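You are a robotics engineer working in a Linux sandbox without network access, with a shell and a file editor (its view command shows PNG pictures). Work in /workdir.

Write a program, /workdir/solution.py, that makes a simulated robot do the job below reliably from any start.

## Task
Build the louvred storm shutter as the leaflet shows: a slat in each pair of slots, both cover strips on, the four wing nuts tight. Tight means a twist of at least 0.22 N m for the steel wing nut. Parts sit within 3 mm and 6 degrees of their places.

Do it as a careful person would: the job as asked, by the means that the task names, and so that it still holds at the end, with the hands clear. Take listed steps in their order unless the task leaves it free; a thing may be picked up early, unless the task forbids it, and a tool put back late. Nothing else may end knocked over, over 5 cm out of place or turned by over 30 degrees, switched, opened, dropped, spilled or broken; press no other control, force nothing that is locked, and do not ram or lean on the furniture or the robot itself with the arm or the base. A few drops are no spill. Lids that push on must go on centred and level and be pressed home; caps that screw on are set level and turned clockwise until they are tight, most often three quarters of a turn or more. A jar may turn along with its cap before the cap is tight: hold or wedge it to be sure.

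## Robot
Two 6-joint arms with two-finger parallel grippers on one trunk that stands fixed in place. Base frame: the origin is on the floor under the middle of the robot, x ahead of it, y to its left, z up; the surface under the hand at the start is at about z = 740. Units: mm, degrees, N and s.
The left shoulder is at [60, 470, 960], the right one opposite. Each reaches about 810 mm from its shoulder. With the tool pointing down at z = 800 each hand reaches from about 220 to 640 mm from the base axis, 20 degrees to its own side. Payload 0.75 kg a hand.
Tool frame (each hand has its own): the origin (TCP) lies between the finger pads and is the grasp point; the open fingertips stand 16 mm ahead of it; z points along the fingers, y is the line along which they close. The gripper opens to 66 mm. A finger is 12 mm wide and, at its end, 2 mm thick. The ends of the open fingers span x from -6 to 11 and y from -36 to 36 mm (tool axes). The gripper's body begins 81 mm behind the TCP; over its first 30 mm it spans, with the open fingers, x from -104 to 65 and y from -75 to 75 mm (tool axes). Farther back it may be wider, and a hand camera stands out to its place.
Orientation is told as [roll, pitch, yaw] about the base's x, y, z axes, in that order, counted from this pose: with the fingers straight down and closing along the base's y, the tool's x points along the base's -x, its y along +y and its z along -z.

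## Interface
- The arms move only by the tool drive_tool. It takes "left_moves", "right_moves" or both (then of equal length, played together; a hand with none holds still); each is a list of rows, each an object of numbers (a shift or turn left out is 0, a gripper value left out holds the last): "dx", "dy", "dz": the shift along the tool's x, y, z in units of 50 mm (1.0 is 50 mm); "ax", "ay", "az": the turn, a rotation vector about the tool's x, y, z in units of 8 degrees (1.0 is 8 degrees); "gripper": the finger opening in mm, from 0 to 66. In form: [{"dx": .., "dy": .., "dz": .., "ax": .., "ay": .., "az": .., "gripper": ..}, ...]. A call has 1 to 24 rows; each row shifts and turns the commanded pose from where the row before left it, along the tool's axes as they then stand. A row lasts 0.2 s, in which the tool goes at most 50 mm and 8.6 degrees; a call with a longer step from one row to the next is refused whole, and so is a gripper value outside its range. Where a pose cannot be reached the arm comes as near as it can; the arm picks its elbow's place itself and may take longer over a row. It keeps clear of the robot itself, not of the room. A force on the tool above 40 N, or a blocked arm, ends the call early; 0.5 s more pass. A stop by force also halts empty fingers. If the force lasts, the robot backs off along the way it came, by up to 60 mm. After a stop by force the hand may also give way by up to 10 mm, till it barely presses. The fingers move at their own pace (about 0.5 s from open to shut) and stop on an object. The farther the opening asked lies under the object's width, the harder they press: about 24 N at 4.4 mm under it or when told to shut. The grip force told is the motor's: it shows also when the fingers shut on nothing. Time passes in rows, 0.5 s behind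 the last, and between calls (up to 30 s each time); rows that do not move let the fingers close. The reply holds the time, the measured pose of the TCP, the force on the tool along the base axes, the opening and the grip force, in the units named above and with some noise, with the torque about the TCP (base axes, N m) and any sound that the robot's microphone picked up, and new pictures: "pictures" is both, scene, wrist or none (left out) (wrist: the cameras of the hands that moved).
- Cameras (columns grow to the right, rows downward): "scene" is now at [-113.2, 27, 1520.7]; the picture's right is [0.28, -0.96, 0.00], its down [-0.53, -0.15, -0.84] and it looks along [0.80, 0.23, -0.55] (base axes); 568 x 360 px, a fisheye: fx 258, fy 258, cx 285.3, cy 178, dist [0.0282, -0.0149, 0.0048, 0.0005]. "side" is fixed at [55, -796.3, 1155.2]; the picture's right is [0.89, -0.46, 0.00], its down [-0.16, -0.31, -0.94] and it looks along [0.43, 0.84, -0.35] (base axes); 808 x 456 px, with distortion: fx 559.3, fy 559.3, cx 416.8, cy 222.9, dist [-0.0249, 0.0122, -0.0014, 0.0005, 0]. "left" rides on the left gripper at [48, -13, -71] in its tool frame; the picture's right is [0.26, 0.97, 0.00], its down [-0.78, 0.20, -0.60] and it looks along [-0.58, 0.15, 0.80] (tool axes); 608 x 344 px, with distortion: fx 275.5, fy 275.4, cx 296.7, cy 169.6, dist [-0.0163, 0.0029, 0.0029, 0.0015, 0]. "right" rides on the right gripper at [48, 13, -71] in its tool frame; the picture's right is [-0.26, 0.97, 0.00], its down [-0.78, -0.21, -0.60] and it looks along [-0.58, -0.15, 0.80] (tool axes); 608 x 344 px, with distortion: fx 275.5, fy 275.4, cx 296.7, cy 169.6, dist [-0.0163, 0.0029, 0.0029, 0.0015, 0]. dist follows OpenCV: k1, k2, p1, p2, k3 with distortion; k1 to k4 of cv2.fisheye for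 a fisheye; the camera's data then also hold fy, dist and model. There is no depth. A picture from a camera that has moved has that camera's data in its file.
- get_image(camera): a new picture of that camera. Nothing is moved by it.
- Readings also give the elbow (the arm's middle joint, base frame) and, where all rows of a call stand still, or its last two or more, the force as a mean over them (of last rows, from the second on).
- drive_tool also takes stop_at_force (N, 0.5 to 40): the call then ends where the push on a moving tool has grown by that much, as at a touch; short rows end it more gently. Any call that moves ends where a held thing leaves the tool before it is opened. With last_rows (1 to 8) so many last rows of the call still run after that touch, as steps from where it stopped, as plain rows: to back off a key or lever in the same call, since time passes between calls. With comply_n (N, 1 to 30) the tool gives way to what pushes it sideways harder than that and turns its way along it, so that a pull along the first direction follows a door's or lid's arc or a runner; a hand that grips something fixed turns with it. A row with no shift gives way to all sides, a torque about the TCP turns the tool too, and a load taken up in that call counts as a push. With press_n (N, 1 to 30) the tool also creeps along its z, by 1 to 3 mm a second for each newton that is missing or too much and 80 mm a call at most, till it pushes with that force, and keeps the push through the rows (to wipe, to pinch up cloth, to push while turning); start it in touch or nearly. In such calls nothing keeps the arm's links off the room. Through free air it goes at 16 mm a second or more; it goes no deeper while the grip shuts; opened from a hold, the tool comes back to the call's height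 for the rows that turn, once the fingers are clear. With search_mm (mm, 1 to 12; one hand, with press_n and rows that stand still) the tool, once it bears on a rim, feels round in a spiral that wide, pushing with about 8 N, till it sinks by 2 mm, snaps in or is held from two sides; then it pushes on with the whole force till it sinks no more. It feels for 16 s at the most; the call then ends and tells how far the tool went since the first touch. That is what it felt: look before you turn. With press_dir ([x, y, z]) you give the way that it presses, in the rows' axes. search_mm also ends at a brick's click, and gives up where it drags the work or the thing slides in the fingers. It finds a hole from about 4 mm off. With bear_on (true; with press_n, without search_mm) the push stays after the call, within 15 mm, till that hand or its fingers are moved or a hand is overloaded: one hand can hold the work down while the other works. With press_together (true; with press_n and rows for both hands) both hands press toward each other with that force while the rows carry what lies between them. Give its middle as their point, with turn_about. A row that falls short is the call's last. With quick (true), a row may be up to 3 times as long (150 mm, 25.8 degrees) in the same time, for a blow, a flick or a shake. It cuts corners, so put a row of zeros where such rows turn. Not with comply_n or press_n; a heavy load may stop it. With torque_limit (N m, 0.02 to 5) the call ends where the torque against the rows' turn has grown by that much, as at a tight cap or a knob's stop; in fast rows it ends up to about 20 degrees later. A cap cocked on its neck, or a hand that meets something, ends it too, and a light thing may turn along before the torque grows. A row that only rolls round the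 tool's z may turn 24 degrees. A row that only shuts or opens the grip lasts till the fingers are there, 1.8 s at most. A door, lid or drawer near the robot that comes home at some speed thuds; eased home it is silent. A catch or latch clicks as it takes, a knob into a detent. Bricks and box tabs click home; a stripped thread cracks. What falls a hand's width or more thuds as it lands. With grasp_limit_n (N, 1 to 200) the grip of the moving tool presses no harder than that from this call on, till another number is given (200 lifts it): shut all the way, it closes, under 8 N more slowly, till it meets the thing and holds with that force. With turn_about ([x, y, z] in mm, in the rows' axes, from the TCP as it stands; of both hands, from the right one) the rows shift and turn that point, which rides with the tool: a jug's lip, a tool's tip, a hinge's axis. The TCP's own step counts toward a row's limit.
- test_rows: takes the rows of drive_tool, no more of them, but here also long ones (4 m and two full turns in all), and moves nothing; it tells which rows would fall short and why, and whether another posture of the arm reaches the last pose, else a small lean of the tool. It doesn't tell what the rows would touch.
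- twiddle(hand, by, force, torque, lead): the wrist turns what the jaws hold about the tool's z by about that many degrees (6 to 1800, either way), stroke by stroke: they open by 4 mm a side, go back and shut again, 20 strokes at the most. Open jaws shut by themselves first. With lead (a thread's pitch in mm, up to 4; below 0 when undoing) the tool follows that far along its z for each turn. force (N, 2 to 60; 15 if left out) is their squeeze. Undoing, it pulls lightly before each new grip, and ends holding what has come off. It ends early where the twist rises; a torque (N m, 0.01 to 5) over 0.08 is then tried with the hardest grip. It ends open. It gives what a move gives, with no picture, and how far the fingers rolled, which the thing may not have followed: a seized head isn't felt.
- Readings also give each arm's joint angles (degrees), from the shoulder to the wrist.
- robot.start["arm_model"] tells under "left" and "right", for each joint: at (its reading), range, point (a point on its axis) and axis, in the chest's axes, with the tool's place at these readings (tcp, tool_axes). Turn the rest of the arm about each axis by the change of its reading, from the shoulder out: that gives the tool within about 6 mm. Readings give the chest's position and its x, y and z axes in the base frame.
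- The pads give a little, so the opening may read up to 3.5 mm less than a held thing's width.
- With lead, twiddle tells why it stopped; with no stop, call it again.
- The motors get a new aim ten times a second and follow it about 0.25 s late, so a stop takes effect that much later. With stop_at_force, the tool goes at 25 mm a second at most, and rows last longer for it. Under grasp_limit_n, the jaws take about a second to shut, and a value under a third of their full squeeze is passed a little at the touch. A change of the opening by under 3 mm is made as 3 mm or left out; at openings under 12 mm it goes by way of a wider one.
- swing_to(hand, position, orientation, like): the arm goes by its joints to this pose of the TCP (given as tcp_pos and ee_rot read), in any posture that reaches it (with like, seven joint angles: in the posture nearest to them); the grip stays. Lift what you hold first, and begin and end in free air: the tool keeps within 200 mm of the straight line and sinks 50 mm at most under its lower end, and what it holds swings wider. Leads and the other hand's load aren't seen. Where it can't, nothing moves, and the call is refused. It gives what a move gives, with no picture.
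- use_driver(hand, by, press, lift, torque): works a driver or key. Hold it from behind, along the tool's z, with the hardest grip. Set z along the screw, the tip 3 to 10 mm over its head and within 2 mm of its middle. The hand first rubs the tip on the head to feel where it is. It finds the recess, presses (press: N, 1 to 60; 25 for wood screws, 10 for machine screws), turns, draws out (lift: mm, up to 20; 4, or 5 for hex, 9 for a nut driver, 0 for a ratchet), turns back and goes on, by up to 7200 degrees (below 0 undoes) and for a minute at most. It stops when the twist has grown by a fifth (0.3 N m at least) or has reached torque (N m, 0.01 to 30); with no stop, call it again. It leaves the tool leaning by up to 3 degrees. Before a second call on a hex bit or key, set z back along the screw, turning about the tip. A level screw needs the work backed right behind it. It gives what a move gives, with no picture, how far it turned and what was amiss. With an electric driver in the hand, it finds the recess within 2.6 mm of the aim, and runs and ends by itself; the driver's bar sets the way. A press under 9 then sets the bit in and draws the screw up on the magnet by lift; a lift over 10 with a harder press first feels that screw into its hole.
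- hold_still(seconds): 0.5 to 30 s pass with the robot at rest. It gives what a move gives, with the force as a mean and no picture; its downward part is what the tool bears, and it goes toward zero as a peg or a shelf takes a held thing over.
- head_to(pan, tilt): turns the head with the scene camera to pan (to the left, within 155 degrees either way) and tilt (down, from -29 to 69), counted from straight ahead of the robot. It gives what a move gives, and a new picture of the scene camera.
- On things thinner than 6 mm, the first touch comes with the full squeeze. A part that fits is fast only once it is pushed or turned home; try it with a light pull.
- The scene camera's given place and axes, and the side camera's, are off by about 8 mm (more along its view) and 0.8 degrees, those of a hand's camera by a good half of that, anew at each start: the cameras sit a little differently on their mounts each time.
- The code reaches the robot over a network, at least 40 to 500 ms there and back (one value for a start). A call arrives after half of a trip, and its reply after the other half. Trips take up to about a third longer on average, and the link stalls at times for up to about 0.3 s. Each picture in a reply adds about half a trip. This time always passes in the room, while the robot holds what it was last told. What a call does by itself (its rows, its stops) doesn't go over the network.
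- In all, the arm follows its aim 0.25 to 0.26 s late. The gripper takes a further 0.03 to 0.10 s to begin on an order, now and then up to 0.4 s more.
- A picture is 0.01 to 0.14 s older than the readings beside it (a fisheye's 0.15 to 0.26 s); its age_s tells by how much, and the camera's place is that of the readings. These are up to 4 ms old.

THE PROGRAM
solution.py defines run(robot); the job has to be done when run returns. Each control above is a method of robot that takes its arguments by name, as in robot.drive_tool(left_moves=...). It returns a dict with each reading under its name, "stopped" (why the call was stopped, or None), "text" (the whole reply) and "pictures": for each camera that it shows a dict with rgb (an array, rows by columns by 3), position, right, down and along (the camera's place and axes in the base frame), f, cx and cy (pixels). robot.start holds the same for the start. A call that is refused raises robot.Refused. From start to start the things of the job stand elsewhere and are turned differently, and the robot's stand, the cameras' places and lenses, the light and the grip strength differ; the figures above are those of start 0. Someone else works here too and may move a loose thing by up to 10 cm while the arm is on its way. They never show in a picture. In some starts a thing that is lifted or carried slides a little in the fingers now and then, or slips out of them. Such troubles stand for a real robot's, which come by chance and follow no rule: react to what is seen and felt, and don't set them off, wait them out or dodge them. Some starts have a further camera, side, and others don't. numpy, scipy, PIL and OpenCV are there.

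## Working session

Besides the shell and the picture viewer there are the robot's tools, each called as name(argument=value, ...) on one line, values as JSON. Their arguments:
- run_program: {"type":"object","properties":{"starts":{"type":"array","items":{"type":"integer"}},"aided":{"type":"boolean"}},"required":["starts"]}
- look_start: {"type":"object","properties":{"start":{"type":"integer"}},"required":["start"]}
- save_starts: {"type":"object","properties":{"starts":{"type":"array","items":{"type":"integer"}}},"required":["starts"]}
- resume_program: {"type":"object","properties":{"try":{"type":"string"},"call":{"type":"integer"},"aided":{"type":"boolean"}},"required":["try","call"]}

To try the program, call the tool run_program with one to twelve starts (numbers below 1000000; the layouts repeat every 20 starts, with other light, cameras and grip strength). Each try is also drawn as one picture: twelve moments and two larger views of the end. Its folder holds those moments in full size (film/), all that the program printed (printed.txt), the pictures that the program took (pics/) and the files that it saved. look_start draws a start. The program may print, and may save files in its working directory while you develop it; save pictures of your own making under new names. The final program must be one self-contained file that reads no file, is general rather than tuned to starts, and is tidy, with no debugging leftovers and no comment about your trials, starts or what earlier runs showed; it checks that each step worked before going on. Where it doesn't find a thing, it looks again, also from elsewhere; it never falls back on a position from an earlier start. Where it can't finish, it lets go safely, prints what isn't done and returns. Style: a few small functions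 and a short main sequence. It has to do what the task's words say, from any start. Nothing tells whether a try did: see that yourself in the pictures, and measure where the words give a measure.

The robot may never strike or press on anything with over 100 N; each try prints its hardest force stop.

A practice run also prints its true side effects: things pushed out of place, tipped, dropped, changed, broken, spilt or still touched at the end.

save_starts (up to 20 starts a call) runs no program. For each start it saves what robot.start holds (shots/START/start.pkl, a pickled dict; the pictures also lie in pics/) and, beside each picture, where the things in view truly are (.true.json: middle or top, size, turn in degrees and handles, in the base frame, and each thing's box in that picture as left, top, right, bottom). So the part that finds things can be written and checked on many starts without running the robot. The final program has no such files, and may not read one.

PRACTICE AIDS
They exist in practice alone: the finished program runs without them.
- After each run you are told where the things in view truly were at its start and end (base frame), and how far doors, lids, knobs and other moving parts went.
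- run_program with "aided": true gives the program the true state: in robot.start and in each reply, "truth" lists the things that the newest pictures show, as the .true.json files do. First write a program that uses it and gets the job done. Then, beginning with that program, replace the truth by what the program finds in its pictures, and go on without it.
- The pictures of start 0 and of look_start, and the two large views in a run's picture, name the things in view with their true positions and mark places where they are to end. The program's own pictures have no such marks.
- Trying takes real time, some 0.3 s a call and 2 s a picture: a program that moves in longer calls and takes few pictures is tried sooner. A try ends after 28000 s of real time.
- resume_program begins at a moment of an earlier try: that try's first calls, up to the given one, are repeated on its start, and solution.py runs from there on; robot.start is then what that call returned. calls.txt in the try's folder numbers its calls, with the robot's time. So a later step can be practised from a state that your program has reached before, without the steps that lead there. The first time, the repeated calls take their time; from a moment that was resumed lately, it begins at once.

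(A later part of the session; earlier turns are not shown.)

```bash
cd /workdir; cat src/g_handling.py
```

```text
# ---------------------------------------------------------------- taking parts and passing them on
# A path is a list of poses that a part passes through, with a cost; a way is an arm and a grip for a path.

Path = namedtuple("Path", "poses cost part", defaults=(0, None))
Way = namedtuple("Way", "cost arm grip path")
RELAYS = {STRIP: [shift(x, 0, FRAME_TOP) @ turn(yaw * Z) for x in (-55, -20, 15) for yaw in (90, -90)],
          NUT: [shift(-108, y, STRIP_TOP) @ turn(yaw * Z) for y in (-40, 0, 40) for yaw in range(0, 360, 20)]}


def approach(part, height=60):
    return Path([part.pose @ shift(z=z) for z in (height, 15, 0)], 0, part)


def ways(bench, paths, options, margin=3, limit=np.inf, room=6):
    """The easier ways in which these options, each an arm and a grip, can follow a path; the easiest comes first."""
    found = []
    for path in paths:
        for arm, grip in options:
            if arm.slack(path.poses[-1] @ grip.pose) > margin:
                postures = np.array([arm.joints_for(pose @ grip.pose) for pose in path.poses])
                slack = min((postures - LOWEST).min(), (HIGHEST - postures).min())
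                if slack > margin and np.ptp(postures, axis=0).max() < 90:
                    found.append(Way(path.cost + grip.cost + 12 / slack, arm, grip, path))
    for way in sorted(found, key=lambda way: way.cost):
        if way.cost < limit and all(bench.suits(way.arm, pose @ way.grip.pose, way.grip.opening, way.path.part, room) for pose in way.path.poses):
            limit = min(limit, way.cost + 4)
            yield way


def all_options(arms, kind):
    return [(arm, grip) for arm in arms for grip in kind.grips]


def options_of(found):
    return list({(way.arm, way.grip): None for way in found})


def present_hold(arm):
    """The grip that the arm has; a nut that has slid far in it is held too loosely to be built in."""
    loose = arm.load.kind is NUT and min(NUT.apart(arm.held, inv(grip.hold)) for grip in NUT.grips) > 7
    return [(arm, Grip(inv(arm.held), arm.opening, 10, 100 * loose))]


def close_on(arm, part, grip):
    """Goes in on a part from above it, shuts the fingers and checks that they hold it."""
    above, goal = part.pose @ shift(z=26) @ grip.pose, part.pose @ grip.pose
    tips = [(3.5, y, 16) for y in (-grip.width / 2, grip.width / 2)]
    arm.grip(grip.opening)
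    arm.line(above)
    arm.settle(above, 1.5, tips, part.pose[:3, 2])
    arm.line(part.pose @ shift(z=1) @ grip.pose, step=4)
    note("down", untwist(inv(goal) @ arm.pose), arm.force)
    if arm.miss(goal, tips) < 8:
        arm.settle(goal, 0.9, tips, tries=6)
        off = untwist(inv(goal) @ arm.pose)
        arm.grip(0)
        note("grip", part.kind.name, arm.name, off, arm.opening, arm.grip_force, arm.force)
        if max(1, grip.width - 4.5) <= arm.opening < grip.width + 2.5:
            arm.load, arm.held = part, inv(grip.hold @ twist(off * (1, 0, 1, 0, 1, 0)))
            return
        arm.grip(max(grip.opening, arm.opening + 6))
    arm.line(part.pose @ shift(z=45) @ grip.pose)
    raise Failed(f"the fingers miss the {part.kind.name}")


def steady(arm, pose, tolerance):
    """Takes the held part straight to a pose, and settles it there."""
    ends = arm.load.kind.cloud[[arm.load.kind.cloud[:, 0].argmin(), arm.load.kind.cloud[:, 0].argmax()]]
    arm.line(pose @ inv(arm.held))
    return arm.settle(pose @ inv(arm.held), tolerance, apply(arm.held, ends), pose[:3, 2])


def let_go(arm, back=45):
    """Opens the fingers a little and draws them off the part, along its z."""
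    away = arm.load.pose @ shift(z=back) @ inv(arm.held)
    arm.load = None
    arm.grip(arm.opening + 10)
    arm.line(away)


def pick(bench, way):
    """Has a last look at a loose part, and lifts it if it lies much as was thought."""
    arm, grip, part = way.arm, way.grip, way.path.part
    arm.open()
    arm.travel(way.path.poses[0] @ grip.pose)
    view = arm.look()
    fit = part.kind.search([view], part.pose, (2, 2, 0, 0, 0, 2000 / part.kind.length), 20, reaches=(7, 4, 3, 2.5), screens=bench.things(part))
    sketch(view, [(part.kind, fit.pose)])
    note("last look", part.kind.name, untwist(inv(part.pose) @ fit.pose), fit.hits, fit.share, fit.overall, "grip", untwist(grip.pose @ inv(FINGERTIP)), way.cost)
    if fit.overall < 0.35:
        raise Failed(f"the {part.kind.name} is no longer where it was")
    moved, part.pose = part.kind.apart(part.pose, fit.pose), fit.pose
    if moved > 6:
        return
    close_on(arm, part, grip)
    bench.loose.remove(part)
    under_the_stand = arm.base[0, 3] + STAND[0][1][0] + 25 - apply(part.pose, part.kind.cloud)[:, 0].min()
    arm.line(shift(z=24) @ arm.pose, step=6)
    if under_the_stand > 0:
        arm.line(shift(under_the_stand) @ arm.pose)


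def check_hold(bench, arm):
    """Finds, in views of the other hand's camera, how the part lies in the fingers. If it has slid, one more view must agree."""
    part, kind, before, shots = arm.load, arm.load.kind, arm.held, []
    for _ in range(7):
        shots.append((bench.view(arm.other, part, [view for view, _ in shots[-2:]]), arm.pose))
        sketch(shots[-1][0], [(kind, part.pose)])
        views = [view.moved(arm.pose @ inv(then)) for view, then in shots[-3:]]
        if len(views) > 1:
            pads = dict(screens=bench.screens(arm.other), about=inv(before) @ shift(3.5, 0, 8))
            near = kind.fit(views, part.pose, (2.5, 1.5, 2.5, 1.5, 1.2, 1.2), (8, 5, 3, 2.5, 2), **pads)
            far = kind.search(views, arm.pose @ before, (5, 1.2, 7, 2, 3 + 700 / kind.length, 1.2), 80, reaches=(12, 7, 4, 2.5, 2), **pads)
            fit = near if near.share > 0.55 and near.hits > 0.9 * far.hits else far
            note("hold", kind.name, arm.name, fit is near, untwist(before @ inv(arm.pose @ before) @ fit.pose @ inv(before)), fit.hits, fit.share, fit.overall, "other", near.hits, near.share, far.hits, far.share)
            if fit.share > 0.55:
                part.pose, arm.held = fit.pose, inv(arm.pose) @ fit.pose
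                if fit is near:
                    arm.other.park()
                    return [view for view, _ in shots[-3:]]
    raise Failed(f"the {kind.name} is not to be seen in the hand")


def meeting(giver, wanted):
    """A pose for the giver's slat at which the other hand can take its free edge, that edge's side, and the grip."""
    taker, random, found = giver.other, np.random.default_rng(0), []
    plans = [(way.cost, way.grip, taker.joints_for(way.path.poses[0] @ way.grip.pose)) for way in wanted if way.arm is taker]
    plans = plans or [(grip.cost, grip, taker.rest_posture) for grip in SLAT.grips]
    middle = (giver.base[:3, 3] + taker.base[:3, 3]) / 2
    for trial in range(12000):
        place, (roll, pitch, yaw) = random.uniform((220, -90, -50), (360, 90, 60)), random.uniform((-60, -70, -90), (60, 70, 90))
        tool = shift(*(middle + place)) @ turn(yaw * Z) @ turn(pitch * Y) @ turn((roll - 60 * giver.side) * X) @ turn(trial * 180 * Z) @ DOWN
        pose, (cost, grip, then) = tool @ giver.held, plans[random.integers(min(len(plans), 4 + trial // 300))]
        if giver.slack(tool) < 6 or giver.slack(pose @ shift(z=65) @ inv(giver.held)) < 6:
            continue
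        for side in (turn(180 * X), turn(180 * Y)):
            theirs = [pose @ side @ shift(z=back) @ grip.pose for back in (0, 55)]
            if (slack := min(giver.slack(tool), *(taker.slack(p) for p in theirs))) > 6:
                hand = [(tool, HAND_BODY + finger_boxes(20)), (giver.forearm(giver.joints_for(tool)), [FOREARM_BOX])]
                points = np.r_[giver.points(tool), taker.points(theirs[0])]
                if (gap(apply(theirs[0], BODY_POINTS), hand) > 25 and points[:, 2].min() > CRUISE + 5
                        and gap(points, [giver.leaflet, (giver.base, STAND), (taker.base, STAND)]) > 35):
                    travel = abs(giver.joints_for(tool) - giver.q).max() + abs(taker.joints_for(theirs[0]) - then).max()
                    found.append((cost + 30 / slack + travel / 40, pose, side, grip))
        if len(found) > 40:
            break
    if not found:
        raise Failed("the hands find no place to meet")
    return min(found, key=lambda item: item[0])[1:]


def hand_over(bench, giver, wanted):
    """Passes a slat to the other hand, in a grip for one of the wanted ways if that hand has any."""
    taker, part = giver.other, giver.load
    pose, side, grip = meeting(giver, wanted)
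    note("meet", giver.joints_for(pose @ inv(giver.held)).round(), taker.joints_for(pose @ side @ grip.pose).round(), untwist(grip.pose @ inv(FINGERTIP)).round())
    giver.travel(pose @ inv(giver.held))
    giver.settle(pose @ inv(giver.held), 4)
    check_hold(bench, giver)
    taker.travel(part.pose @ side @ shift(z=55) @ grip.pose)
    close_on(taker, Part(SLAT, part.pose @ side), grip)
    let_go(giver, 65)


def relays(bench, kind, wanted):
    """The paths to places from which a part can be taken in a grip for one of the wanted ways."""
    paths = [approach(Part(kind, pose), 40) for pose in RELAYS.get(kind, [])]
    return [Path(path.poses, way.cost) for path in paths for way in itertools.islice(ways(bench, [path], options_of(wanted)), 1)]


def lay_aside(bench, arm):
    """Lowers what a hand holds onto a free spot of the table, and lets it go."""
    things = bench.things() + [arm.leaflet, (arm.base, STAND)]
    for spot in sorted(grid((-120, -480), (120, 480), 30), key=lambda spot: norm(spot - arm.pose[:2, 3])):
        low = shift(*(spot - arm.load.pose[:2, 3]), -arm.points(arm.pose)[:, 2].min()) @ arm.pose
        if arm.slack(low) > 2 and gap(arm.points(low), things) > 30:
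            arm.travel(shift(z=20) @ low)
            arm.line(low, step=4)
            return let_go(arm)


def put_down(bench, arm, paths):
    """Lays the held part at the end of one of the paths."""
    part, way = arm.load, next(ways(bench, paths, present_hold(arm), 1.5), None)
    if way is None:
        lay_aside(bench, arm)
        raise Failed(f"there is no place to lay the {part.kind.name} for another grip")
    above, _, place = (bench.frame @ pose for pose in way.path.poses)
    arm.travel(above @ inv(arm.held))
    check_hold(bench, arm)
    steady(arm, place @ shift(z=6), 1.5)
    arm.line(place @ shift(z=-1) @ inv(arm.held), step=3)
    note("laid", untwist(inv(place) @ part.pose), arm.force)
    let_go(arm)
    part.pose[2] = place[2]
    bench.loose.append(part)


def pickings(bench, kind, wanted):
    """Ways to take a loose part: in a grip for a wanted way, else in one that leads to a relay, else in any.
    Nuts beside the frame come first, since those on the studs would stand in the way later."""
    parts = [part for part in bench.loose if part.kind is kind]
    hemmed_in = [part for part in parts if kind is NUT and gap(part.pose[None, :3, 3], [(bench.frame, FRAME_BARS)]) < 65]
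    for sources in ([approach(part) for part in group] for group in (hemmed_in, parts) if group):
        yield from ways(bench, sources, options_of(wanted))
        paths = relays(bench, kind, wanted)
        yield from ways(bench, sources, options_of(way for arm in bench.arms for way in ways(bench, paths, all_options([arm], kind))))
        for room in (6, 1):
            yield from ways(bench, sources, all_options(bench.arms, kind), room=room)
    raise Failed(f"no {kind.name} is within reach")


def bring(bench, kind, paths):
    """Gets a part into a hand that can take it along one of the paths; returns that way."""
    good = list(ways(bench, paths, all_options(bench.arms, kind)))
    if not good:
        raise Failed(f"no hand reaches the place of the {kind.name}")
    for _ in range(9):
        arm = next((arm for arm in bench.arms if arm.load), None)
        if arm is None:
            pick(bench, next(pickings(bench, kind, good)))
        elif way := next(ways(bench, paths, present_hold(arm), 1.5, good[0].cost + 6), None):
            return way
        elif kind is SLAT:
            hand_over(bench, arm, good)
        else:
            put_down(bench, arm, relays(bench, kind, good))
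    raise Failed(f"no grip on the {kind.name} suits its place")


def line_up(bench, kind, paths):
    """Brings a part to the start of one of the paths, with its lie in the fingers measured; returns the arm and the path's poses."""
    for _ in range(3):
        way = bring(bench, kind, paths)
        arm = way.arm
        arm.travel(way.path.poses[0] @ inv(arm.held))
        arm.settle(way.path.poses[0] @ inv(arm.held), 4)
        bench.follow_frame(arm.other, check_hold(bench, arm))
        if any(ways(bench, [way.path], present_hold(arm), 1, 100)):
            return arm, [bench.frame @ pose for pose in way.path.poses]
    raise Failed(f"the {kind.name} keeps sliding in the fingers")
```

```bash
cd /workdir; cat src/h_steps.py src/z_main.py; cat head.txt
```

```text
# ---------------------------------------------------------------- the steps

TWIST, PITCH = 0.42, 1.25


def carry(arm, *poses, step=3):
    arm.line(*(pose @ inv(arm.held) for pose in poses), step=step)
    note("carry", untwist(inv(poses[-1]) @ arm.load.pose), arm.force)


def is_seated(bench, part, spread, slant):
    """Whether a part shows at its place in the frame."""
    arm, views = bench.nearer_arm(part.pose), []
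    for _ in range(2):
        views = [bench.view(arm, part, views, slant)]
        if part.kind is SLAT:
            bench.follow_frame(arm, views)
        fit = part.kind.fit(views, bench.frame @ part.pose, spread, (6, 4, 2.5, 2), bench.screens(arm, part))
        note("seated", part.kind.name, untwist(inv(bench.frame @ part.pose) @ fit.pose), fit.hits, fit.overall)
        sketch(views[0], [(part.kind, fit.pose)])
        if fit.overall > 0.6 and part.kind.apart(fit.pose, bench.frame @ part.pose) < (2.5 if part.kind is SLAT else 5):
            return True
    return False


def release_home(bench, arm, seat, depth, spread, slant):
    """Lets the held part slide to its seat, and helps it with the shut fingers if it sticks."""
    part, way = Part(arm.load.kind, seat), arm.load.pose
    pushed = shift(*(bench.frame @ seat - way)[:3, 3]) @ way
    above, home = (pushed @ shift(z=depth + z) @ inv(arm.held) for z in (45, -3))
    let_go(arm)
    bench.built.append(part)
    for _ in range(3):
        if is_seated(bench, part, spread, slant):
            return
        note("NOT SEATED")
        arm.grip(0)
        arm.travel(above)
        arm.settle(above, 1)
        arm.line(home, above, step=4)
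    bench.built.remove(part)
    raise Failed(f"the {part.kind.name} does not sit in its place")


def slat_paths(seat):
    """One end dips into its slot and leans on the slot's end; then the other end follows. The fingers stop short of the seat.
    The aim is a little low, since the slots' lower lips guide the slat in."""
    def at(end, aside, back, tilt):
        corner = shift(99 * end, 0, -24)
        return seat @ shift(aside * end, -1.2 if back > 40 else 0, back) @ corner @ turn(tilt * end * Y) @ inv(corner)

    return [Path([at(end, *stage) @ turn(flip * Z) for stage in ((-2.5, 90, 3.5), (-2.5, 60, 3.5), (-2.5, 46, 3.5), (4, 46, 3.5), (3.5, 44, 0), (1, short, 0))], short - 25)
            for end in (1, -1) for short in (25, 30, 35) for flip in (0, 180)]


def strip_paths(x):
    """A strip that the arm cannot reach when level is rolled towards the robot."""
    return [Path([shift(x, 0, STUD_TOP + z) @ turn(-roll * Y) @ turn(yaw * Z) for z in (20, 2.5, -6 if roll else -19)], roll)
            for roll in (0, 6, 12, 17, 22) for yaw in (90, -90)]


def fit_slat(bench, slot):
    seat = shift(0, slot, 23.3) @ turn(45 * X)
    arm, (start, mouth, dipped, leaning, level, end) = line_up(bench, SLAT, slat_paths(seat))
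    ok = steady(arm, mouth, 1)
    note("mouth", ok, untwist(inv(mouth) @ arm.load.pose))
    for stage in ((dipped,), (leaning, level), (end,)):
        carry(arm, *stage, step=2.5)
        if SLAT.apart(arm.load.pose, stage[-1]) > 9:
            break
    else:
        check_hold(bench, arm)
        note("in", untwist(inv(end) @ arm.load.pose))
        if SLAT.apart(arm.load.pose, end) < 9:
            return release_home(bench, arm, seat, 17, (0.3, 0.3, 3, 0.3, 1, 0.1), 25)
    carry(arm, arm.load.pose @ shift(z=25), start, step=6)
    raise Failed("the slat does not enter its slots")


def feel_for(arm, mouth, stride):
    """Holds the part over its mouth, then over places round it, one after the other."""
    for angle in (None, None, 0, 120, 240, 60, 180, 300):
        pose = mouth if angle is None else shift(*turn(angle * Z)[:3, 0] * stride) @ mouth
        ok = steady(arm, pose, 0.6)
        note("mouth", angle, ok, untwist(inv(pose) @ arm.load.pose))
        if arm.load.kind.apart(arm.load.pose, pose) < 5:
            yield pose


def fit_strip(bench, x):
    arm, (start, mouth, end) = line_up(bench, STRIP, strip_paths(x))
    for pose in feel_for(arm, mouth, 0.9):
        carry(arm, shift(z=-9) @ pose, step=2.5)
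        if (pose - arm.load.pose)[2, 3] > 5.5:
            carry(arm, end)
            check_hold(bench, arm)
            note("in", untwist(inv(end) @ arm.load.pose))
            if STRIP.apart(arm.load.pose, end) < 6:
                return release_home(bench, arm, shift(x, 0, FRAME_TOP) @ turn(90 * Z), 9.5, (1, 1, 3, 3, 1, 0.3), 70)
            break
    carry(arm, shift(z=25) @ arm.load.pose, start, step=6)
    raise Failed("the cover strip does not go onto its studs")


def nut_paths(stud):
    """The nut comes down on its stud and is turned a little, to catch the thread. It will be tight whole turns later,
    so the hand should have room to turn it on from there."""
    return [Path([shift(*stud, z) @ turn((yaw - spin) * Z) for z, spin in ((STUD_TOP + 22, 0), (STUD_TOP + 2.5, 0), (STUD_TOP, 30), (STRIP_TOP + 1, end))], (60 - end) / 6)
            for yaw in range(0, 360, 10) for end in (60, 45, 30)]


def is_caught(arm):
    """Pulls lightly on a nut, and tells whether its thread holds it down."""
    low = arm.pose[2, 3]
    for _ in range(15):
        arm.nudge(2 * Z)
        note("  pull", arm.pose[2, 3] - low, arm.force)
        if arm.force[2] < -5.5 or arm.pose[2, 3] > low + 4:
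            break
    return arm.force[2] < -5.5


def start_nut(bench, stud):
    arm, (start, mouth, *_) = line_up(bench, NUT, nut_paths(stud))
    for pose in feel_for(arm, mouth, 1.5):
        pressed = [shift(z=-6) @ pose @ turn(-spin * Z) for spin in range(0, 31, 5)]
        carry(arm, pressed[0], step=2)
        carry(arm, *pressed[1:])
        low = arm.load.pose
        note("low", (inv(bench.frame) @ low)[:3, 3])
        if is_caught(arm):
            carry(arm, low)
            nut = Part(NUT, shift(*stud, STUD_TOP - 1) @ turn(heading((inv(bench.frame) @ low)[:2, 0]) * Z))
            let_go(arm)
            bench.built.append(nut)
            return nut
        carry(arm, shift(z=7) @ low)
    carry(arm, start)
    raise Failed("the wing nut does not catch its thread")


def find_on_stud(bench, nut):
    """Looks whether a nut sits on its stud, and how high."""
    arm, views, best = bench.nearer_arm(nut.pose), [], 0
    for _ in range(4):
        views = [*views[-1:], bench.view(arm, nut, views[-1:], 60)]
        if len(views) == 2:
            bench.follow_frame(arm, views)
            guesses = [shift(*nut.pose[:2, 3], z) @ turn(yaw * Z) for z in (STRIP_TOP + 1, STUD_TOP - 2) for yaw in range(0, 180, 15)]
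            fits = [NUT.fit(views, bench.frame @ guess, (1.2, 1.2, 3, 1, 1, 10), (8, 5, 3, 2.5), bench.screens(arm, nut)) for guess in guesses]
            fit = max(fits, key=lambda fit: fit.hits)
            seen, best = inv(bench.frame) @ fit.pose, max(best, fit.share)
            note("on stud", untwist(inv(nut.pose) @ seen), seen[2, 3], heading(seen[:2, 0]) % 180, fit.hits, fit.share, fit.overall)
            sketch(views[1], [(NUT, fit.pose)])
            if fit.share > 0.6 and norm((seen - nut.pose)[:2, 3]) < 3:
                nut.pose = shift(*nut.pose[:2, 3], np.clip(seen[2, 3], STRIP_TOP, STUD_TOP)) @ turn(heading(seen[:2, 0]) * Z)
                return
    if best < 0.45:
        bench.built.remove(nut)
    raise Failed("the wing nut does not show on its stud")


def arc_for(bench, nut):
    """The arm that can swing farthest round a nut with a finger on either side, and its tool's poses, 4 degrees apart."""
    found, middle = [], shift(*(bench.frame @ nut.pose)[:2, 3], STRIP_TOP + 18)
    for arm, lean, flip in itertools.product(bench.arms, (0, 12, 22, 30, 36, 41, 46), (0, 180)):
        circle = [middle @ turn(-yaw * Z) @ turn(lean * Y) @ turn(flip * Z) @ shift(z=-12) @ FINGERTIP for yaw in range(0, 360, 4)]
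        usable, arc = [arm.slack(pose) > 1.5 and bench.suits(arm, pose, 54, nut) for pose in circle], []
        for pose, fits in zip(circle * 2, usable * 2):
            smooth = arc and abs(arm.joints_for(pose) - arm.joints_for(arc[-1])).max() < 20
            arc = [*arc[-69:], pose] if fits and smooth else [pose] * int(fits)
            if len(arc) > 8:
                found.append((4 * len(arc) - lean / 2 + min(arm.slack(arc[0]), arm.slack(pose), 20) / 8, arm, arc))
    if not found:
        raise Failed("no hand can turn the wing nut")
    return max(found, key=lambda item: item[0])[1:]


def swing(arm, postures, limit):
    """Swings the pinched nut along an arc; tells how far it got, and whether the nut resists there.
    Between its wing tips a nut can wedge the fingers for a moment, so such a stop must come twice."""
    step = 0
    for _ in range(2):
        arm.follow([*postures[step + 2:-1:2], postures[-1]], torque_limit=limit)
        resists, step = "torque" in (arm.reply["stopped"] or ""), norm(postures - arm.q, axis=1).argmin()
        note("  swing", step, resists, untwist(inv(arm.pose_at(postures[step])) @ arm.pose), arm.opening, arm.grip_force, arm.torque, arm.force)
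        if not resists or arm.opening < 28:
            break
    return step, resists


def spin_down(bench, nut, limit):
    """Pinches a nut and turns it, stroke by stroke, until it should be down or resists with this twist; tells whether it resists."""
    arm, arc = arc_for(bench, nut)
    note("arc", arm.name, len(arc), arc[0][:3, 2])
    arm.grip(54)
    arm.travel(shift(z=30) @ arc[0])
    arm.settle(shift(z=30) @ arc[0], 2)
    arm.line(arc[0], step=5)
    postures, degrees = [arm.joints_for(pose) for pose in arc], 360 * ((nut.pose[2, 3] - STRIP_TOP) / PITCH + 1.5)
    while True:
        arm.settle(arc[0], 1.5, tries=4)
        arm.grip(0)
        step, resists = swing(arm, postures, limit)
        arm.grip(54)
        degrees -= max(4 * step, 20)
        if resists or degrees < 0:
            break
        arm.follow([*postures[step:0:-2], postures[0]])
    arm.line(shift(z=30) @ arm.pose)
    return resists


def wing_way(bench, nut):
    """The way in which a hand can grip a nut squarely by one wing and turn it on, if there is one."""
    square = [(arm, grip) for arm, grip in all_options(bench.arms, NUT) if grip.width < 4 and np.allclose(grip.hold, grip.pose)]
    paths = [Path([nut.pose @ shift(z=26), *(nut.pose @ turn(-angle * Z) for angle in range(0, end + 1, 3))], (60 - end) / 4, nut)
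             for end in (60, 48, 36, 27, 18, 9)]
    return next(ways(bench, paths, square, 1.5), None)


def twist_home(bench, nut):
    """Turns a nut on by one wing in small steps and, once the wing prises the fingers apart, pushes it round harder and harder.
    Tells whether it has come to the twist that is wanted."""
    way = wing_way(bench, nut)
    if way is None:
        note("NO WING WAY")
        return spin_down(bench, nut, TWIST)
    arm, place, twists, lead = way.arm, bench.frame @ nut.pose, [0], 0
    above, pose, *arc = (bench.frame @ pose @ way.grip.pose for pose in way.path.poses)
    note("wing", arm.name, len(arc), untwist(way.grip.pose @ inv(FINGERTIP)), way.grip.width, way.cost)
    arm.travel(above)
    close_on(arm, Part(NUT, place), way.grip)
    arm.load, prised = None, arm.opening + 1.2
    while min(twists[-2:]) < TWIST and lead < 45 and norm(arm.force) < 26 and arm.opening > 1 and arm.miss(pose, [12 * Z]) < 10:
        if arc and arm.opening < prised:
            pose = arc.pop(0)
        else:
            lead += 2
        ahead = unit(np.cross((pose @ inv(FINGERTIP) - place)[:3, 3], Z))
        arm.follow([arm.joints_for(shift(*lead * ahead) @ pose)])
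        twists.append(arm.torque + np.cross((arm.pose - place)[:3, 3] @ arm.base[:3, :3] / 1000, arm.force)[2])
        note("  tw", len(arc), lead, untwist(inv(pose) @ arm.pose), arm.opening, arm.grip_force, arm.torque, twists[-1], arm.force)
    arm.line(arm.pose)
    arm.grip(arm.opening + 12)
    arm.line(shift(z=30) @ arm.pose)
    return min(twists[-2:]) >= TWIST


def fit_nut(bench, stud):
    nut = next((part for part in bench.built if norm(part.pose[:2, 3] - stud) < 1), None) or start_nut(bench, stud)
    find_on_stud(bench, nut)
    for _ in range(6):
        spin_down(bench, nut, TWIST / 2)
        find_on_stud(bench, nut)
        if nut.pose[2, 3] < STRIP_TOP + 2.5 and twist_home(bench, nut):
            return
    raise Failed("the wing nut does not get tight")


# ---------------------------------------------------------------- the job


def prepare(bench, robot):
    """Finds the frame, and then where the hands truly are."""
    for arm in bench.arms:
        arm.follow([arm.rest_posture], gripper=66)
    view, frame = find_frame(robot)
    leaflet = find_leaflet(view, frame)
    for arm in bench.arms:
        arm.base, arm.leaflet = inv(frame) @ arm.shoulder, leaflet
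    for arm in bench.arms:
        calibrate(arm)


def persist(bench, step, place):
    """Tries a step until it works, and tells whether it did; with empty hands, each new try begins with a new look at the table."""
    for tries in range(4):
        try:
            if tries and not any(arm.load for arm in bench.arms):
                bench.survey()
            step(bench, place)
            return True
        except Failed as trouble:
            note("FAILED", step.__name__, place, trouble)
            print(f"A try has failed: {trouble}.")
    return False


def withdraw(bench):
    """Empties the hands and takes them clear of the work."""
    for arm in sorted(bench.arms, key=lambda arm: not arm.load):
        try:
            if arm.load:
                lay_aside(bench, arm)
            arm.park()
        except (Failed, arm.robot.Refused) as trouble:
            print(f"The {arm.name} hand is not clear: {trouble}.")


def run(robot):
    stages = [("slat", fit_slat, list(SLOTS)), ("cover strip", fit_strip, list(STRIPS)), ("wing nut", fit_nut, list(STUDS))]
    bench = Bench(robot)
    try:
        prepare(bench, robot)
        bench.survey()
        for name, step, places in stages:
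            for place in places * 2:
                if place in places and persist(bench, step, place):
                    places.remove(place)
            if places:
                raise Failed(f"a {name} cannot be fitted")
        print("The shutter is built.")
    except (Failed, robot.Refused) as trouble:
        print(f"Stopped, because {trouble}. Not done: " + ", ".join(f"the {name} at {place}" for name, _, places in stages for place in places))
    withdraw(bench)
"""Builds the louvred storm shutter: eight slats, two cover strips, four tight wing nuts.

The arms are soft and their readings are off, so each is first calibrated on the frame with its own camera.
Every part is found by its edges, measured again in the fingers by the other hand's camera, set in, and checked.
"""
```

```bash
cd /workdir; cat dev.py drv_all.py ana.py ed.py build.py; cat tws.py
```

```text
"""Development helpers: joins the source parts, logs, checkpoints."""
import glob, pickle, sys, os, types, numpy as np
np.set_printoptions(suppress=True, linewidth=170, precision=2)
LOG=[None]; CALLS=[0]
def note(*a):
    s=' '.join(str(np.round(x,2)) if isinstance(x,(float,np.ndarray,np.floating)) else str(x) for x in a)
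    if LOG[0]: LOG[0].write(f'[{CALLS[0]}] {s}\n'); LOG[0].flush()
    else: print(s)
def load():
    m=types.ModuleType('core'); m.note=note; m.sketch=sketch; sys.modules['core']=m
    for f in sorted(glob.glob('/workdir/src/*.py')): exec(compile(open(f).read(),f,'exec'),m.__dict__)
    m.View.__getstate__=lambda v:{'lens':v.lens,'pose':v.pose}
    def vcopy(v):
        w=object.__new__(m.View); w.__dict__.update(v.__dict__); return w
    m.View.__copy__=vcopy
    m.View.__setstate__=lambda v,d:v.__init__(d['lens'],d['pose'])
    m.Kind.__getstate__=lambda k:{'name':k.name}
    return m
class Spy:
    def __init__(s,robot,calls=0):
        s._r=robot; s.start=robot.start; s.Refused=robot.Refused; CALLS[0]=calls; LOG[0]=open('log.txt','w'); s.last=robot.start
    def __getattr__(s,n):
        def f(**k):
            CALLS[0]+=1; r=getattr(s._r,n)(**k)
            if 'left_tcp_pos' in r: s.last=r
            if r.get('stopped'): note('STOP',n,r['stopped'])
            if 'sound' in r or 'heard' in r: note('SOUND',r.get('sound'),r.get('heard'))
            return r
        return f
    def __getstate__(s): return {}
    def __setstate__(s,d): pass
def save(name,obj):
    BENCH[0]=obj
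    pickle.dump((CALLS[0],obj),open(name+'.pkl','wb')); note('checkpoint',name,CALLS[0])
def restore(path): return pickle.load(open(path,'rb'))
SK=[0]; BENCH=[None]
def sketch(view,items,zoom=2):
    import cv2,core
    im=cv2.resize(view.lens['rgb'][...,::-1],None,fx=zoom,fy=zoom,interpolation=cv2.INTER_CUBIC)
    for m,P in items:
        seen,pts,_=m.visible(view,P)
        for u in view.project(core.apply(P,pts[seen])): cv2.circle(im,tuple(((u+.5)*zoom).astype(int)),1,(0,0,255),-1)
    SK[0]+=1; cv2.imwrite(f'sk{CALLS[0]:04d}_{SK[0]}.jpg',im)
    if BENCH[0]: pickle.dump((view.lens,view.pose,[P for m,P in items],BENCH[0]),open(f'sk{CALLS[0]:04d}_{SK[0]}.pkl','wb'))
def relink(b,robot=None):
    import core
    K={k.name:k for k in vars(core).values() if isinstance(k,core.Kind)}
    for a in b.arms:
        a.robot=robot
        if hasattr(a,'bias'): a.command=a.command-a.bias; del a.bias
    for p in b.loose+b.built+[a.load for a in b.arms if a.load]: p.kind=K[p.kind.name]
    return b
def resume(robot,name):
    t=robot.start['time']
    for f in sorted(glob.glob(f'/workdir/runs/*/{name}.pkl'),reverse=True):
        n,b=restore(f)
        if any(abs(a.reply['time']-t)<4 and np.allclose(a.reply['left_tcp_pos'],robot.start['left_tcp_pos'],atol=5) for a in b.arms):
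            for a in b.arms:
                if not hasattr(a,'lens'):
                    import core; from t20 import pic; a.lens=core.View(pic(sorted(glob.glob(os.path.dirname(f)+f'/pics/*{a.name}.png'))[0]),None)
            robot=Spy(robot,n); BENCH[0]=b; note('resumed',f); return robot,relink(b,robot),os.path.dirname(f)
    raise SystemExit(f"no checkpoint {t} {robot.start['left_tcp_pos']} {robot.start['right_tcp_pos']}")
def trace():
    import core
    out=open('trace.txt','w'); send=core.Arm.send
    def f(a,commands,gripper=None,**o):
        goal=commands[-1]+core.sag(commands[-1]); r=send(a,commands,gripper,**o); p=a.pose
        out.write(f"[{CALLS[0]}] {a.name[0]} n{len(commands)} g{gripper} q{np.round(a.q,2)} e{np.round(a.q-goal,2)} p{np.round(p[:3,3],1)} low{a.points(p)[:,2].min():.0f} F{a.force} M{a.reply[a.name+'_moment']} o{a.opening}\n".replace('  ',' ').replace('  ',' ')); out.flush(); return r
    core.Arm.send=f

def _lens_state(v):
    return {k:x for k,x in v.__dict__.items() if k not in ('rgb',)}
import sys,pickle,traceback; sys.path.insert(0,'/workdir')
import dev; from dev import note,sketch
c=dev.load(); from core import *
def run(robot):
    robot=dev.Spy(robot,0); dev.trace(); p0=c.persist; s0=c.Bench.survey; n=[0,0]
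    def persist(b,f,p):
        ok=p0(b,f,p); dev.save(f'step{n[0]}',b); n[0]+=1; return ok
    def survey(b):
        dev.BENCH[0]=b; dev.save(f'presurvey{n[1]}',b); s0(b); note('found',[sum(p.kind is k for p in b.loose) for k in (SLAT,STRIP,NUT)]); dev.save(f'survey{n[1]}',b); n[1]+=1
    c.persist=persist; c.Bench.survey=survey
    try: c.run(robot)
    except Exception: note(traceback.format_exc()); print('EXCEPTION')
# offline helpers: views of a finished run in the calibrated world
import dev,pickle,glob,re,os,sys; c=dev.load(); from core import *
from t20 import pic
import numpy as np
def bench_at(run,name):
    n,b=dev.restore(f'{run}/{name}.pkl'); return dev.relink(b)
def nominal(run,arm):
    st=int(run.split('start')[-1])%20
    class R: start=pickle.load(open(f'shots/{st}/start.pkl','rb'))
    return Arm(R,arm.name).mount
def view_of(run,b,f):
    arm=b.left if 'left' in f else b.right; p=pic(f if '/' in f else f'{run}/pics/{f}')
    q=inverse(inv(arm.shoulder)@told_pose(p)@inv(nominal(run,arm)))
    return View(p,arm.pose_at(q)@arm.mount)
def q_at(run,call,side):
    q=None
    for l in open(f'{run}/trace.txt'):
        m=re.match(r'\[(\d+)\] (.) .*? q\[(.*?)\]',l)
        if int(m[1])<=call and m[2]==side: q=np.array(m[3].split(),float)
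    return q
def pics_by_call(run):
    calls=[int(l.split()[0]) for l in open(f'{run}/calls.txt') if 'get_image' in l]
    files=sorted([f for f in glob.glob(f'{run}/pics/*.png') if ('left' in f or 'right' in f) and not os.path.basename(f).startswith('000')],key=lambda f:int(os.path.basename(f).split('_')[0]))
    return dict(zip(calls[::-1],files[::-1]))
def shots(run,pattern='*'):
    out=[]
    for f in sorted(glob.glob(f'{run}/sk{pattern}.pkl')):
        lens,pose,P,b=pickle.load(open(f,'rb')); out.append((f.split('/')[-1][:-4],masked(View(lens,pose),b),P,dev.relink(b)))
    return out
def viewer(v,b): return min(b.arms,key=lambda a:norm((a.pose@a.mount-v.pose)[:3,3]))
def masked(v,b):
    a=viewer(v,b); v.all_black=v.covered.copy()
    v.covered&=cv2.dilate(v.outline([(a.pose,finger_boxes(a.opening)),*a.other.shape()]),np.ones((17,17))); return v
def sub(f,a,b):
    s=open(f).read(); assert s.count(a)==1,(f,a,s.count(a)); open(f,'w').write(s.replace(a,b))
def cut(f,a,b,new):
    s=open(f).read(); i=s.index(a); j=s.index(b,i+1) if b else len(s); open(f,'w').write(s[:i]+new+s[j:])
A,B,C,D,E,F,G,H,Zm=('src/'+n+'.py' for n in 'a_base b_parts c_vision d_arm e_calib f_bench g_handling h_steps z_main'.split())
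"""Joins src/*.py into one file without the development lines."""
import ast,glob,re,sys
text=''.join(open(f).read() for f in sorted(glob.glob('/workdir/src/*.py')))
tree=ast.parse(text); drop=set()
for n in ast.walk(tree):
    if isinstance(n,ast.Expr) and isinstance(n.value,ast.Call) and getattr(n.value.func,'id','') in('note','sketch'):
        drop|=set(range(n.lineno,n.end_lineno+1))
lines=[l for i,l in enumerate(text.split('\n'),1) if i not in drop]
text='\n'.join(lines)
text=re.sub(r'^( +)(ok|o) = ',r'\1',text,flags=re.M)
text=text.replace('except Failed as trouble:\n            if not tries_left','except Failed:\n            if not tries_left')
text=open('/workdir/head.txt').read()+text
ast.parse(text)
open(sys.argv[1],'w').write(text); print(len(text.split('\n')),'lines')
import re,glob,sys,numpy as np
for f in sorted(glob.glob(f'runs/{sys.argv[1]}_*/log.txt')):
    print('==',f.split('/')[1]); L=open(f).read().split('\n'); tw=[]; sw=[]
    for l in L+['']:
        if '  tw ' in l: tw.append(l); continue
        if tw:
            v=[[float(x) for x in re.findall(r'-?\d+\.?\d*',t)] for t in tw]; v=np.array(v)
            F=v[:,-3:]; print(f'   TW n={len(v)} arcleft={v[-1,1]:.0f} lead={v[-1,2]:.0f} open={v[-1,9]} grip={v[-1,10]} Mz={v[-1,11]} tw0={v[0,12]} tw={v[-1,12]} Fmax={np.linalg.norm(F[:,:2],axis=1).max():.0f} Fz={F[:,2].min():.0f}..{F[:,2].max():.0f} off={v[-1,3:6]}'); tw=[]
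        if '  swing' in l: sw.append(l); continue
        if 'STOP' in l and ('torque' in l or 'held thing' in l): continue
        if sw: print(f'   SPIN n={len(sw)} last:',re.sub(r' +',' ',sw[-1])[:110]); sw=[]
        m=re.match(r'\[(\d+)\] on stud .*\] (\S+) (\S+) \d+ (\S+)',l)
        if m: print(f'  [{m[1]}] z={m[2]} yaw={m[3]} sh={m[4]}')
        elif re.match(r'\[\d+\] (arc|wing|low|NO WING|FAILED fit_nut)',l): print('  ',re.sub(r' +',' ',l)[:120])
```

```bash
cd /workdir; ls runs | tail -15; python tws.py 035 2>&1 | cut -c1-220 | tail -90
```

```text
034_start37
034_start38
034_start39
035_start40
035_start41
035_start42
035_start43
035_start45
035_start46
035_start52
035_start53
035_start54
035_start57
035_start58
035_start59
  [1123] z=54.2 yaw=124.63 sh=0.89
   [1123] wing left 20 [ 17. 0. 3. 0. -0. 180.] 3.5 1.16
   TW n=12 arcleft=16 lead=16 open=3.8 grip=32.9 Mz=0.36 tw0=0.27 tw=0.46 Fmax=17 Fz=-4..9 off=[-2.09 -1.96 -0.34]
   [1195] low [ 108.52 -120.91 61.34]
  [1209] z=61.98 yaw=103.19 sh=0.87
   [1209] arc right 70 [-0. -0. -1.]
   SPIN n=10 last: [1278] swing 13 True [-1.24 -0.36 0.1 -0.37 -0.06 0.24] 13.8 32.9 -0.13 [-1.1 -0.5 4.1]
  [1289] z=54.59 yaw=114.48 sh=0.88
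   [1289] wing right 20 [-17. 0. 3. 0. 0. -0.] 3.5 0.48
   TW n=5 arcleft=15 lead=0 open=3.5 grip=33.0 Mz=0.39 tw0=0.14 tw=0.47 Fmax=6 Fz=-0..3 off=[ 0.58 -1.24 -0.03]
   [1345] low [-107.37 119.51 61.61]
  [1362] z=61.92 yaw=67.27 sh=0.87
   [1362] arc left 70 [ 0. 0. -1.]
   SPIN n=8 last: [1423] swing 55 True [ 1.51 0.52 -0.61 0.59 0.13 1.36] 14.1 33.2 -0.06 [ 0. -0.2 1. ]
  [1433] z=54.63 yaw=80.78 sh=0.94
   [1433] wing left 20 [ 17. 0. 3. 0. -0. 180.] 3.5 0.33
   TW n=12 arcleft=14 lead=12 open=3.2 grip=33.1 Mz=0.19 tw0=0.17 tw=0.46 Fmax=21 Fz=-7..13 off=[ 1.27 -2.42  1.23]
   [1491] low [-107.88 -119.66 60.95]
  [1504] z=61.9 yaw=13.22 sh=0.91
   [1504] arc right 70 [-0. -0. -1.]
   SPIN n=8 last: [1565] swing 54 True [ 0.33 -0.19 -0.31 -0.18 -0.3 1.29] 14.1 32.4 -0.04 [-0.3 -0.9 3.4]
  [1575] z=54.92 yaw=18.6 sh=0.94
   [1575] wing right 20 [17. 0. 3. 0. 0. 0.] 3.5 0.38
   TW n=12 arcleft=14 lead=12 open=3.5 grip=33.3 Mz=0.08 tw0=0.15 tw=0.43 Fmax=20 Fz=-5..0 off=[0.29 2.98 0.05]
== 035_start59
   [939] low [107.6 119.72 62.23]
  [952] z=62.73 yaw=150.81 sh=0.9
   [952] arc left 26 [ 0.6 0.27 -0.75]
   SPIN n=31 last: [1151] swing 16 True [ 0.25 0.74 0.04 -0.96 0.19 -0.78] 13.8 32.7 -0.08 [-2.4 1.1 3.7]
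  [1163] z=54.42 yaw=165.97 sh=0.9
   [1163] wing left 16 [ 15.08 0. 5.1 43.55 -0. 174.65] 3.5 6.51
   TW n=24 arcleft=9 lead=34 open=4.0 grip=33.2 Mz=0.31 tw0=0.26 tw=0.42 Fmax=25 Fz=-0..11 off=[-1.24 -2.52  1.35]
   [1201] arc left 26 [ 0.6 0.27 -0.75]
   SPIN n=2 last: [1224] swing 11 True [-5.2 0.88 -2.05 -1.14 -0.58 -1.88] 2.5 33.0 0.17 [ 3.9 -0.5 -4.2]
  [1239] z=55.55 yaw=164.16 sh=0.96
   [1239] wing left 16 [ 15.08 0. 5.1 43.55 -0. 174.65] 3.5 6.61
   TW n=23 arcleft=9 lead=32 open=4.0 grip=33.2 Mz=0.33 tw0=0.23 tw=0.44 Fmax=15 Fz=-0..6 off=[-2.68 -2.03  1.54]
   [1311] low [ 107.71 -120.55 62.54]
  [1330] z=62.3 yaw=30.18 sh=0.96
   [1330] arc right 16 [ 0.32 0.65 -0.69]
   SPIN n=44 last: [1619] swing 15 False [-7.48 -0.64 -0.85 -0.4 -0.85 0.21] 2.5 32.7 -0.01 [ 1.7 -0.1 -0.1]
  [1630] z=56.32 yaw=4.24 sh=0.86
   [1630] wing right 3 [-12.95 0. 7. 0. -49. -0. ] 3.5 19.65
   TW n=10 arcleft=0 lead=14 open=2.5 grip=33.2 Mz=-0.33 tw0=0.09 tw=0.07 Fmax=25 Fz=0..8 off=[-0.34  3.06  2.08]
   [1655] arc right 16 [ 0.32 0.65 -0.69]
   SPIN n=16 last: [1767] swing 15 False [-0.36 0.48 1.12 0.1 0.09 -0.08] 13.5 28.4 0.06 [-4.9 -4. -0.7]
  [1780] z=55.83 yaw=25.34 sh=0.93
   [1780] wing right 9 [ -13.72 0. 6.32 64.51 -0. -168.04] 3.5 14.26
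   TW n=14 arcleft=0 lead=10 open=2.5 grip=33.6 Mz=-0.3 tw0=0.13 tw=0.13 Fmax=25 Fz=-1..7 off=[ 2.7  -1.88 -0.01]
   [1812] arc right 16 [ 0.32 0.65 -0.69]
   SPIN n=10 last: [1883] swing 13 True [0.53 1.43 0.33 0.62 0.34 0.43] 13.5 32.6 0.02 [-2.5 -0.8 5. ]
  [1898] z=54.63 yaw=33.77 sh=0.94
   [1898] wing right 9 [-13.72 0. 6.32 0. -42. -0. ] 3.5 13.17
   TW n=13 arcleft=4 lead=16 open=4.0 grip=32.4 Mz=0.25 tw0=0.12 tw=0.4 Fmax=25 Fz=0..9 off=[ 1.83 -2.32  0.92]
   [1934] arc right 16 [ 0.32 0.65 -0.69]
   SPIN n=1 last: [1946] swing 11 True [-1.26 10.57 -0.49 -0.86 0.35 -0.42] 0.0 26.0 0.01 [2.4 3.3 0.5]
  [1958] z=55.36 yaw=38.68 sh=0.95
   [1958] wing right 12 [-13.72 0. 6.32 0. -42. -0. ] 3.5 11.28
   TW n=15 arcleft=7 lead=20 open=4.0 grip=32.9 Mz=0.25 tw0=0.22 tw=0.35 Fmax=26 Fz=-3..9 off=[-1.01 -2.57  0.96]
   [1993] arc right 16 [ 0.32 0.65 -0.69]
   SPIN n=2 last: [2013] swing 12 False [-1.46 8.78 -3.36 0.63 -0.1 1.11] 0.0 25.7 -0.03 [-3. -2.1 0.3]
   [2017] FAILED fit_nut (108, -120) the right arm is stopped: stopped in row 1 (right hand): the force on the tool passed 
  [2090] z=54.69 yaw=38.99 sh=0.95
   [2090] arc right 16 [ 0.32 0.65 -0.69]
   SPIN n=1 last: [2098] swing 7 True [-5.07 1.71 -0.39 1.05 -0.66 -0.05] 2.5 32.9 0.11 [-2.2 -2.3 3.8]
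  [2111] z=54.83 yaw=37.51 sh=0.94
   [2111] wing right 12 [-13.72 0. 6.32 0. -42. -0. ] 3.5 11.51
   TW n=16 arcleft=7 lead=22 open=4.0 grip=33.6 Mz=0.3 tw0=0.28 tw=0.43 Fmax=19 Fz=0..7 off=[-1.78 -1.08  1.45]
   [2239] low [-106.92 118.89 61.43]
   [2253] low [-106.8 118.6 61.63]
   [2266] low [-105.1 118.29 61.2 ]
   [2277] low [-107.56 120.06 61.31]
   [2285] low [-107.45 117.86 61.65]
   [2295] low [-108.17 122. 61.15]
   [2318] low [-108.75 121.73 60.86]
  [2332] z=62.38 yaw=41.38 sh=0.92
   [2332] arc left 70 [-0. 0. -1.]
   SPIN n=10 last: [2407] swing 28 True [ 0.6 1.67 -1.43 -0.19 0.36 -1.1 ] 13.5 32.9 -0.01 [0.9 0.6 4. ]
  [2420] z=55.26 yaw=168.48 sh=0.9
   [2420] wing left 20 [ 17. 0. 3. 0. -0. 180.] 3.5 0.34
   TW n=23 arcleft=12 lead=30 open=3.8 grip=33.0 Mz=0.28 tw0=0.16 tw=0.43 Fmax=11 Fz=-8..1 off=[ 0.57 -1.97  0.83]
   [2454] FAILED fit_nut (-108, -120) no wing nut is within reach
   [2519] FAILED fit_nut (-108, -120) no wing nut is within reach
   [2633] low [-108.65 -119.87 62.33]
  [2648] z=62.0 yaw=110.62 sh=0.92
   [2648] arc right 70 [-0. -0. -1.]
   SPIN n=11 last: [2729] swing 14 True [ 0.47 -0.28 -0.75 0.01 0.15 1.03] 13.5 32.7 0.0 [-1.6 -0.9 0.4]
  [2742] z=54.65 yaw=123.45 sh=0.87
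   [2742] wing right 20 [-17. 0. 3. 0. 0. -0.] 3.5 0.54
   TW n=8 arcleft=14 lead=4 open=3.8 grip=33.1 Mz=0.27 tw0=0.2 tw=0.44 Fmax=12 Fz=-5..-0 off=[ 0.24 -2.28  0.38]
```

```bash
cd /workdir; grep -H "DROP" runs/*/log.txt | cut -c1-150; echo; ls runs | cut -c1-3 | uniq -c | tail -20 | tr '\n' ';'; ls runs/035_start53 | grep -v '^sk' | tr '\n' ' '; tail -5 runs/035_start53/printed.txt
```

```text
runs/022_start18/log.txt:[320] DROP wing nut right [ 94.   111.97  86.54]
runs/024_start0/log.txt:[280] DROP slat left [ 12.77 330.93 144.14]
runs/024_start5/log.txt:[1034] DROP wing nut right [ -37.57 -409.47  117.54]
runs/034_start20/log.txt:[752] DROP cover strip right [ -22.42 -251.88  117.31]
runs/034_start20/log.txt:[921] DROP cover strip right [ -36.74 -320.06   85.66]
runs/034_start34/log.txt:[1352] DROP wing nut right [ -60.29 -470.99   99.82]
runs/034_start34/log.txt:[1468] DROP wing nut right [-22.35 -64.63 187.59]
runs/035_start53/log.txt:[608] DROP slat left [-88.39 350.66 165.68]
runs/035_start54/log.txt:[1209] DROP cover strip left [ 81.07  56.36 123.35]
runs/035_start57/log.txt:[486] DROP slat left [  4.32 366.42  80.08]
runs/035_start57/log.txt:[855] DROP cover strip right [  31.69 -267.42  121.18]

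      3 016;      1 017;      4 018;      4 019;      4 020;      1 021;      4 022;      1 023;     12 024;      1 025;      1 026;      1 027;      1 028;      1 029;      1 030;      1 031;      1 032;      1 033;     12 034;     12 035;calls.txt film film.png log.txt pics presurvey0.pkl presurvey1.pkl presurvey2.pkl presurvey3.pkl presurvey4.pkl presurvey5.pkl presurvey6.pkl presurvey7.pkl printed.txt solution.py step0.pkl step1.pkl step2.pkl step3.pkl step4.pkl step5.pkl step6.pkl step7.pkl step8.pkl survey0.pkl survey1.pkl survey2.pkl survey3.pkl survey4.pkl survey5.pkl survey6.pkl survey7.pkl trace.txt A try has failed: no slat is within reach.
A try has failed: no slat is within reach.
A try has failed: no slat is within reach.
A try has failed: no slat is within reach.
Stopped, because a slat cannot be fitted. Not done: the slat at -126, the cover strip at 108, the cover strip at -108, the wing nut at (108, 120), the wing nut at (108, -120), the wing nut at (-108, 120), the wing nut at (-108, -120)
```

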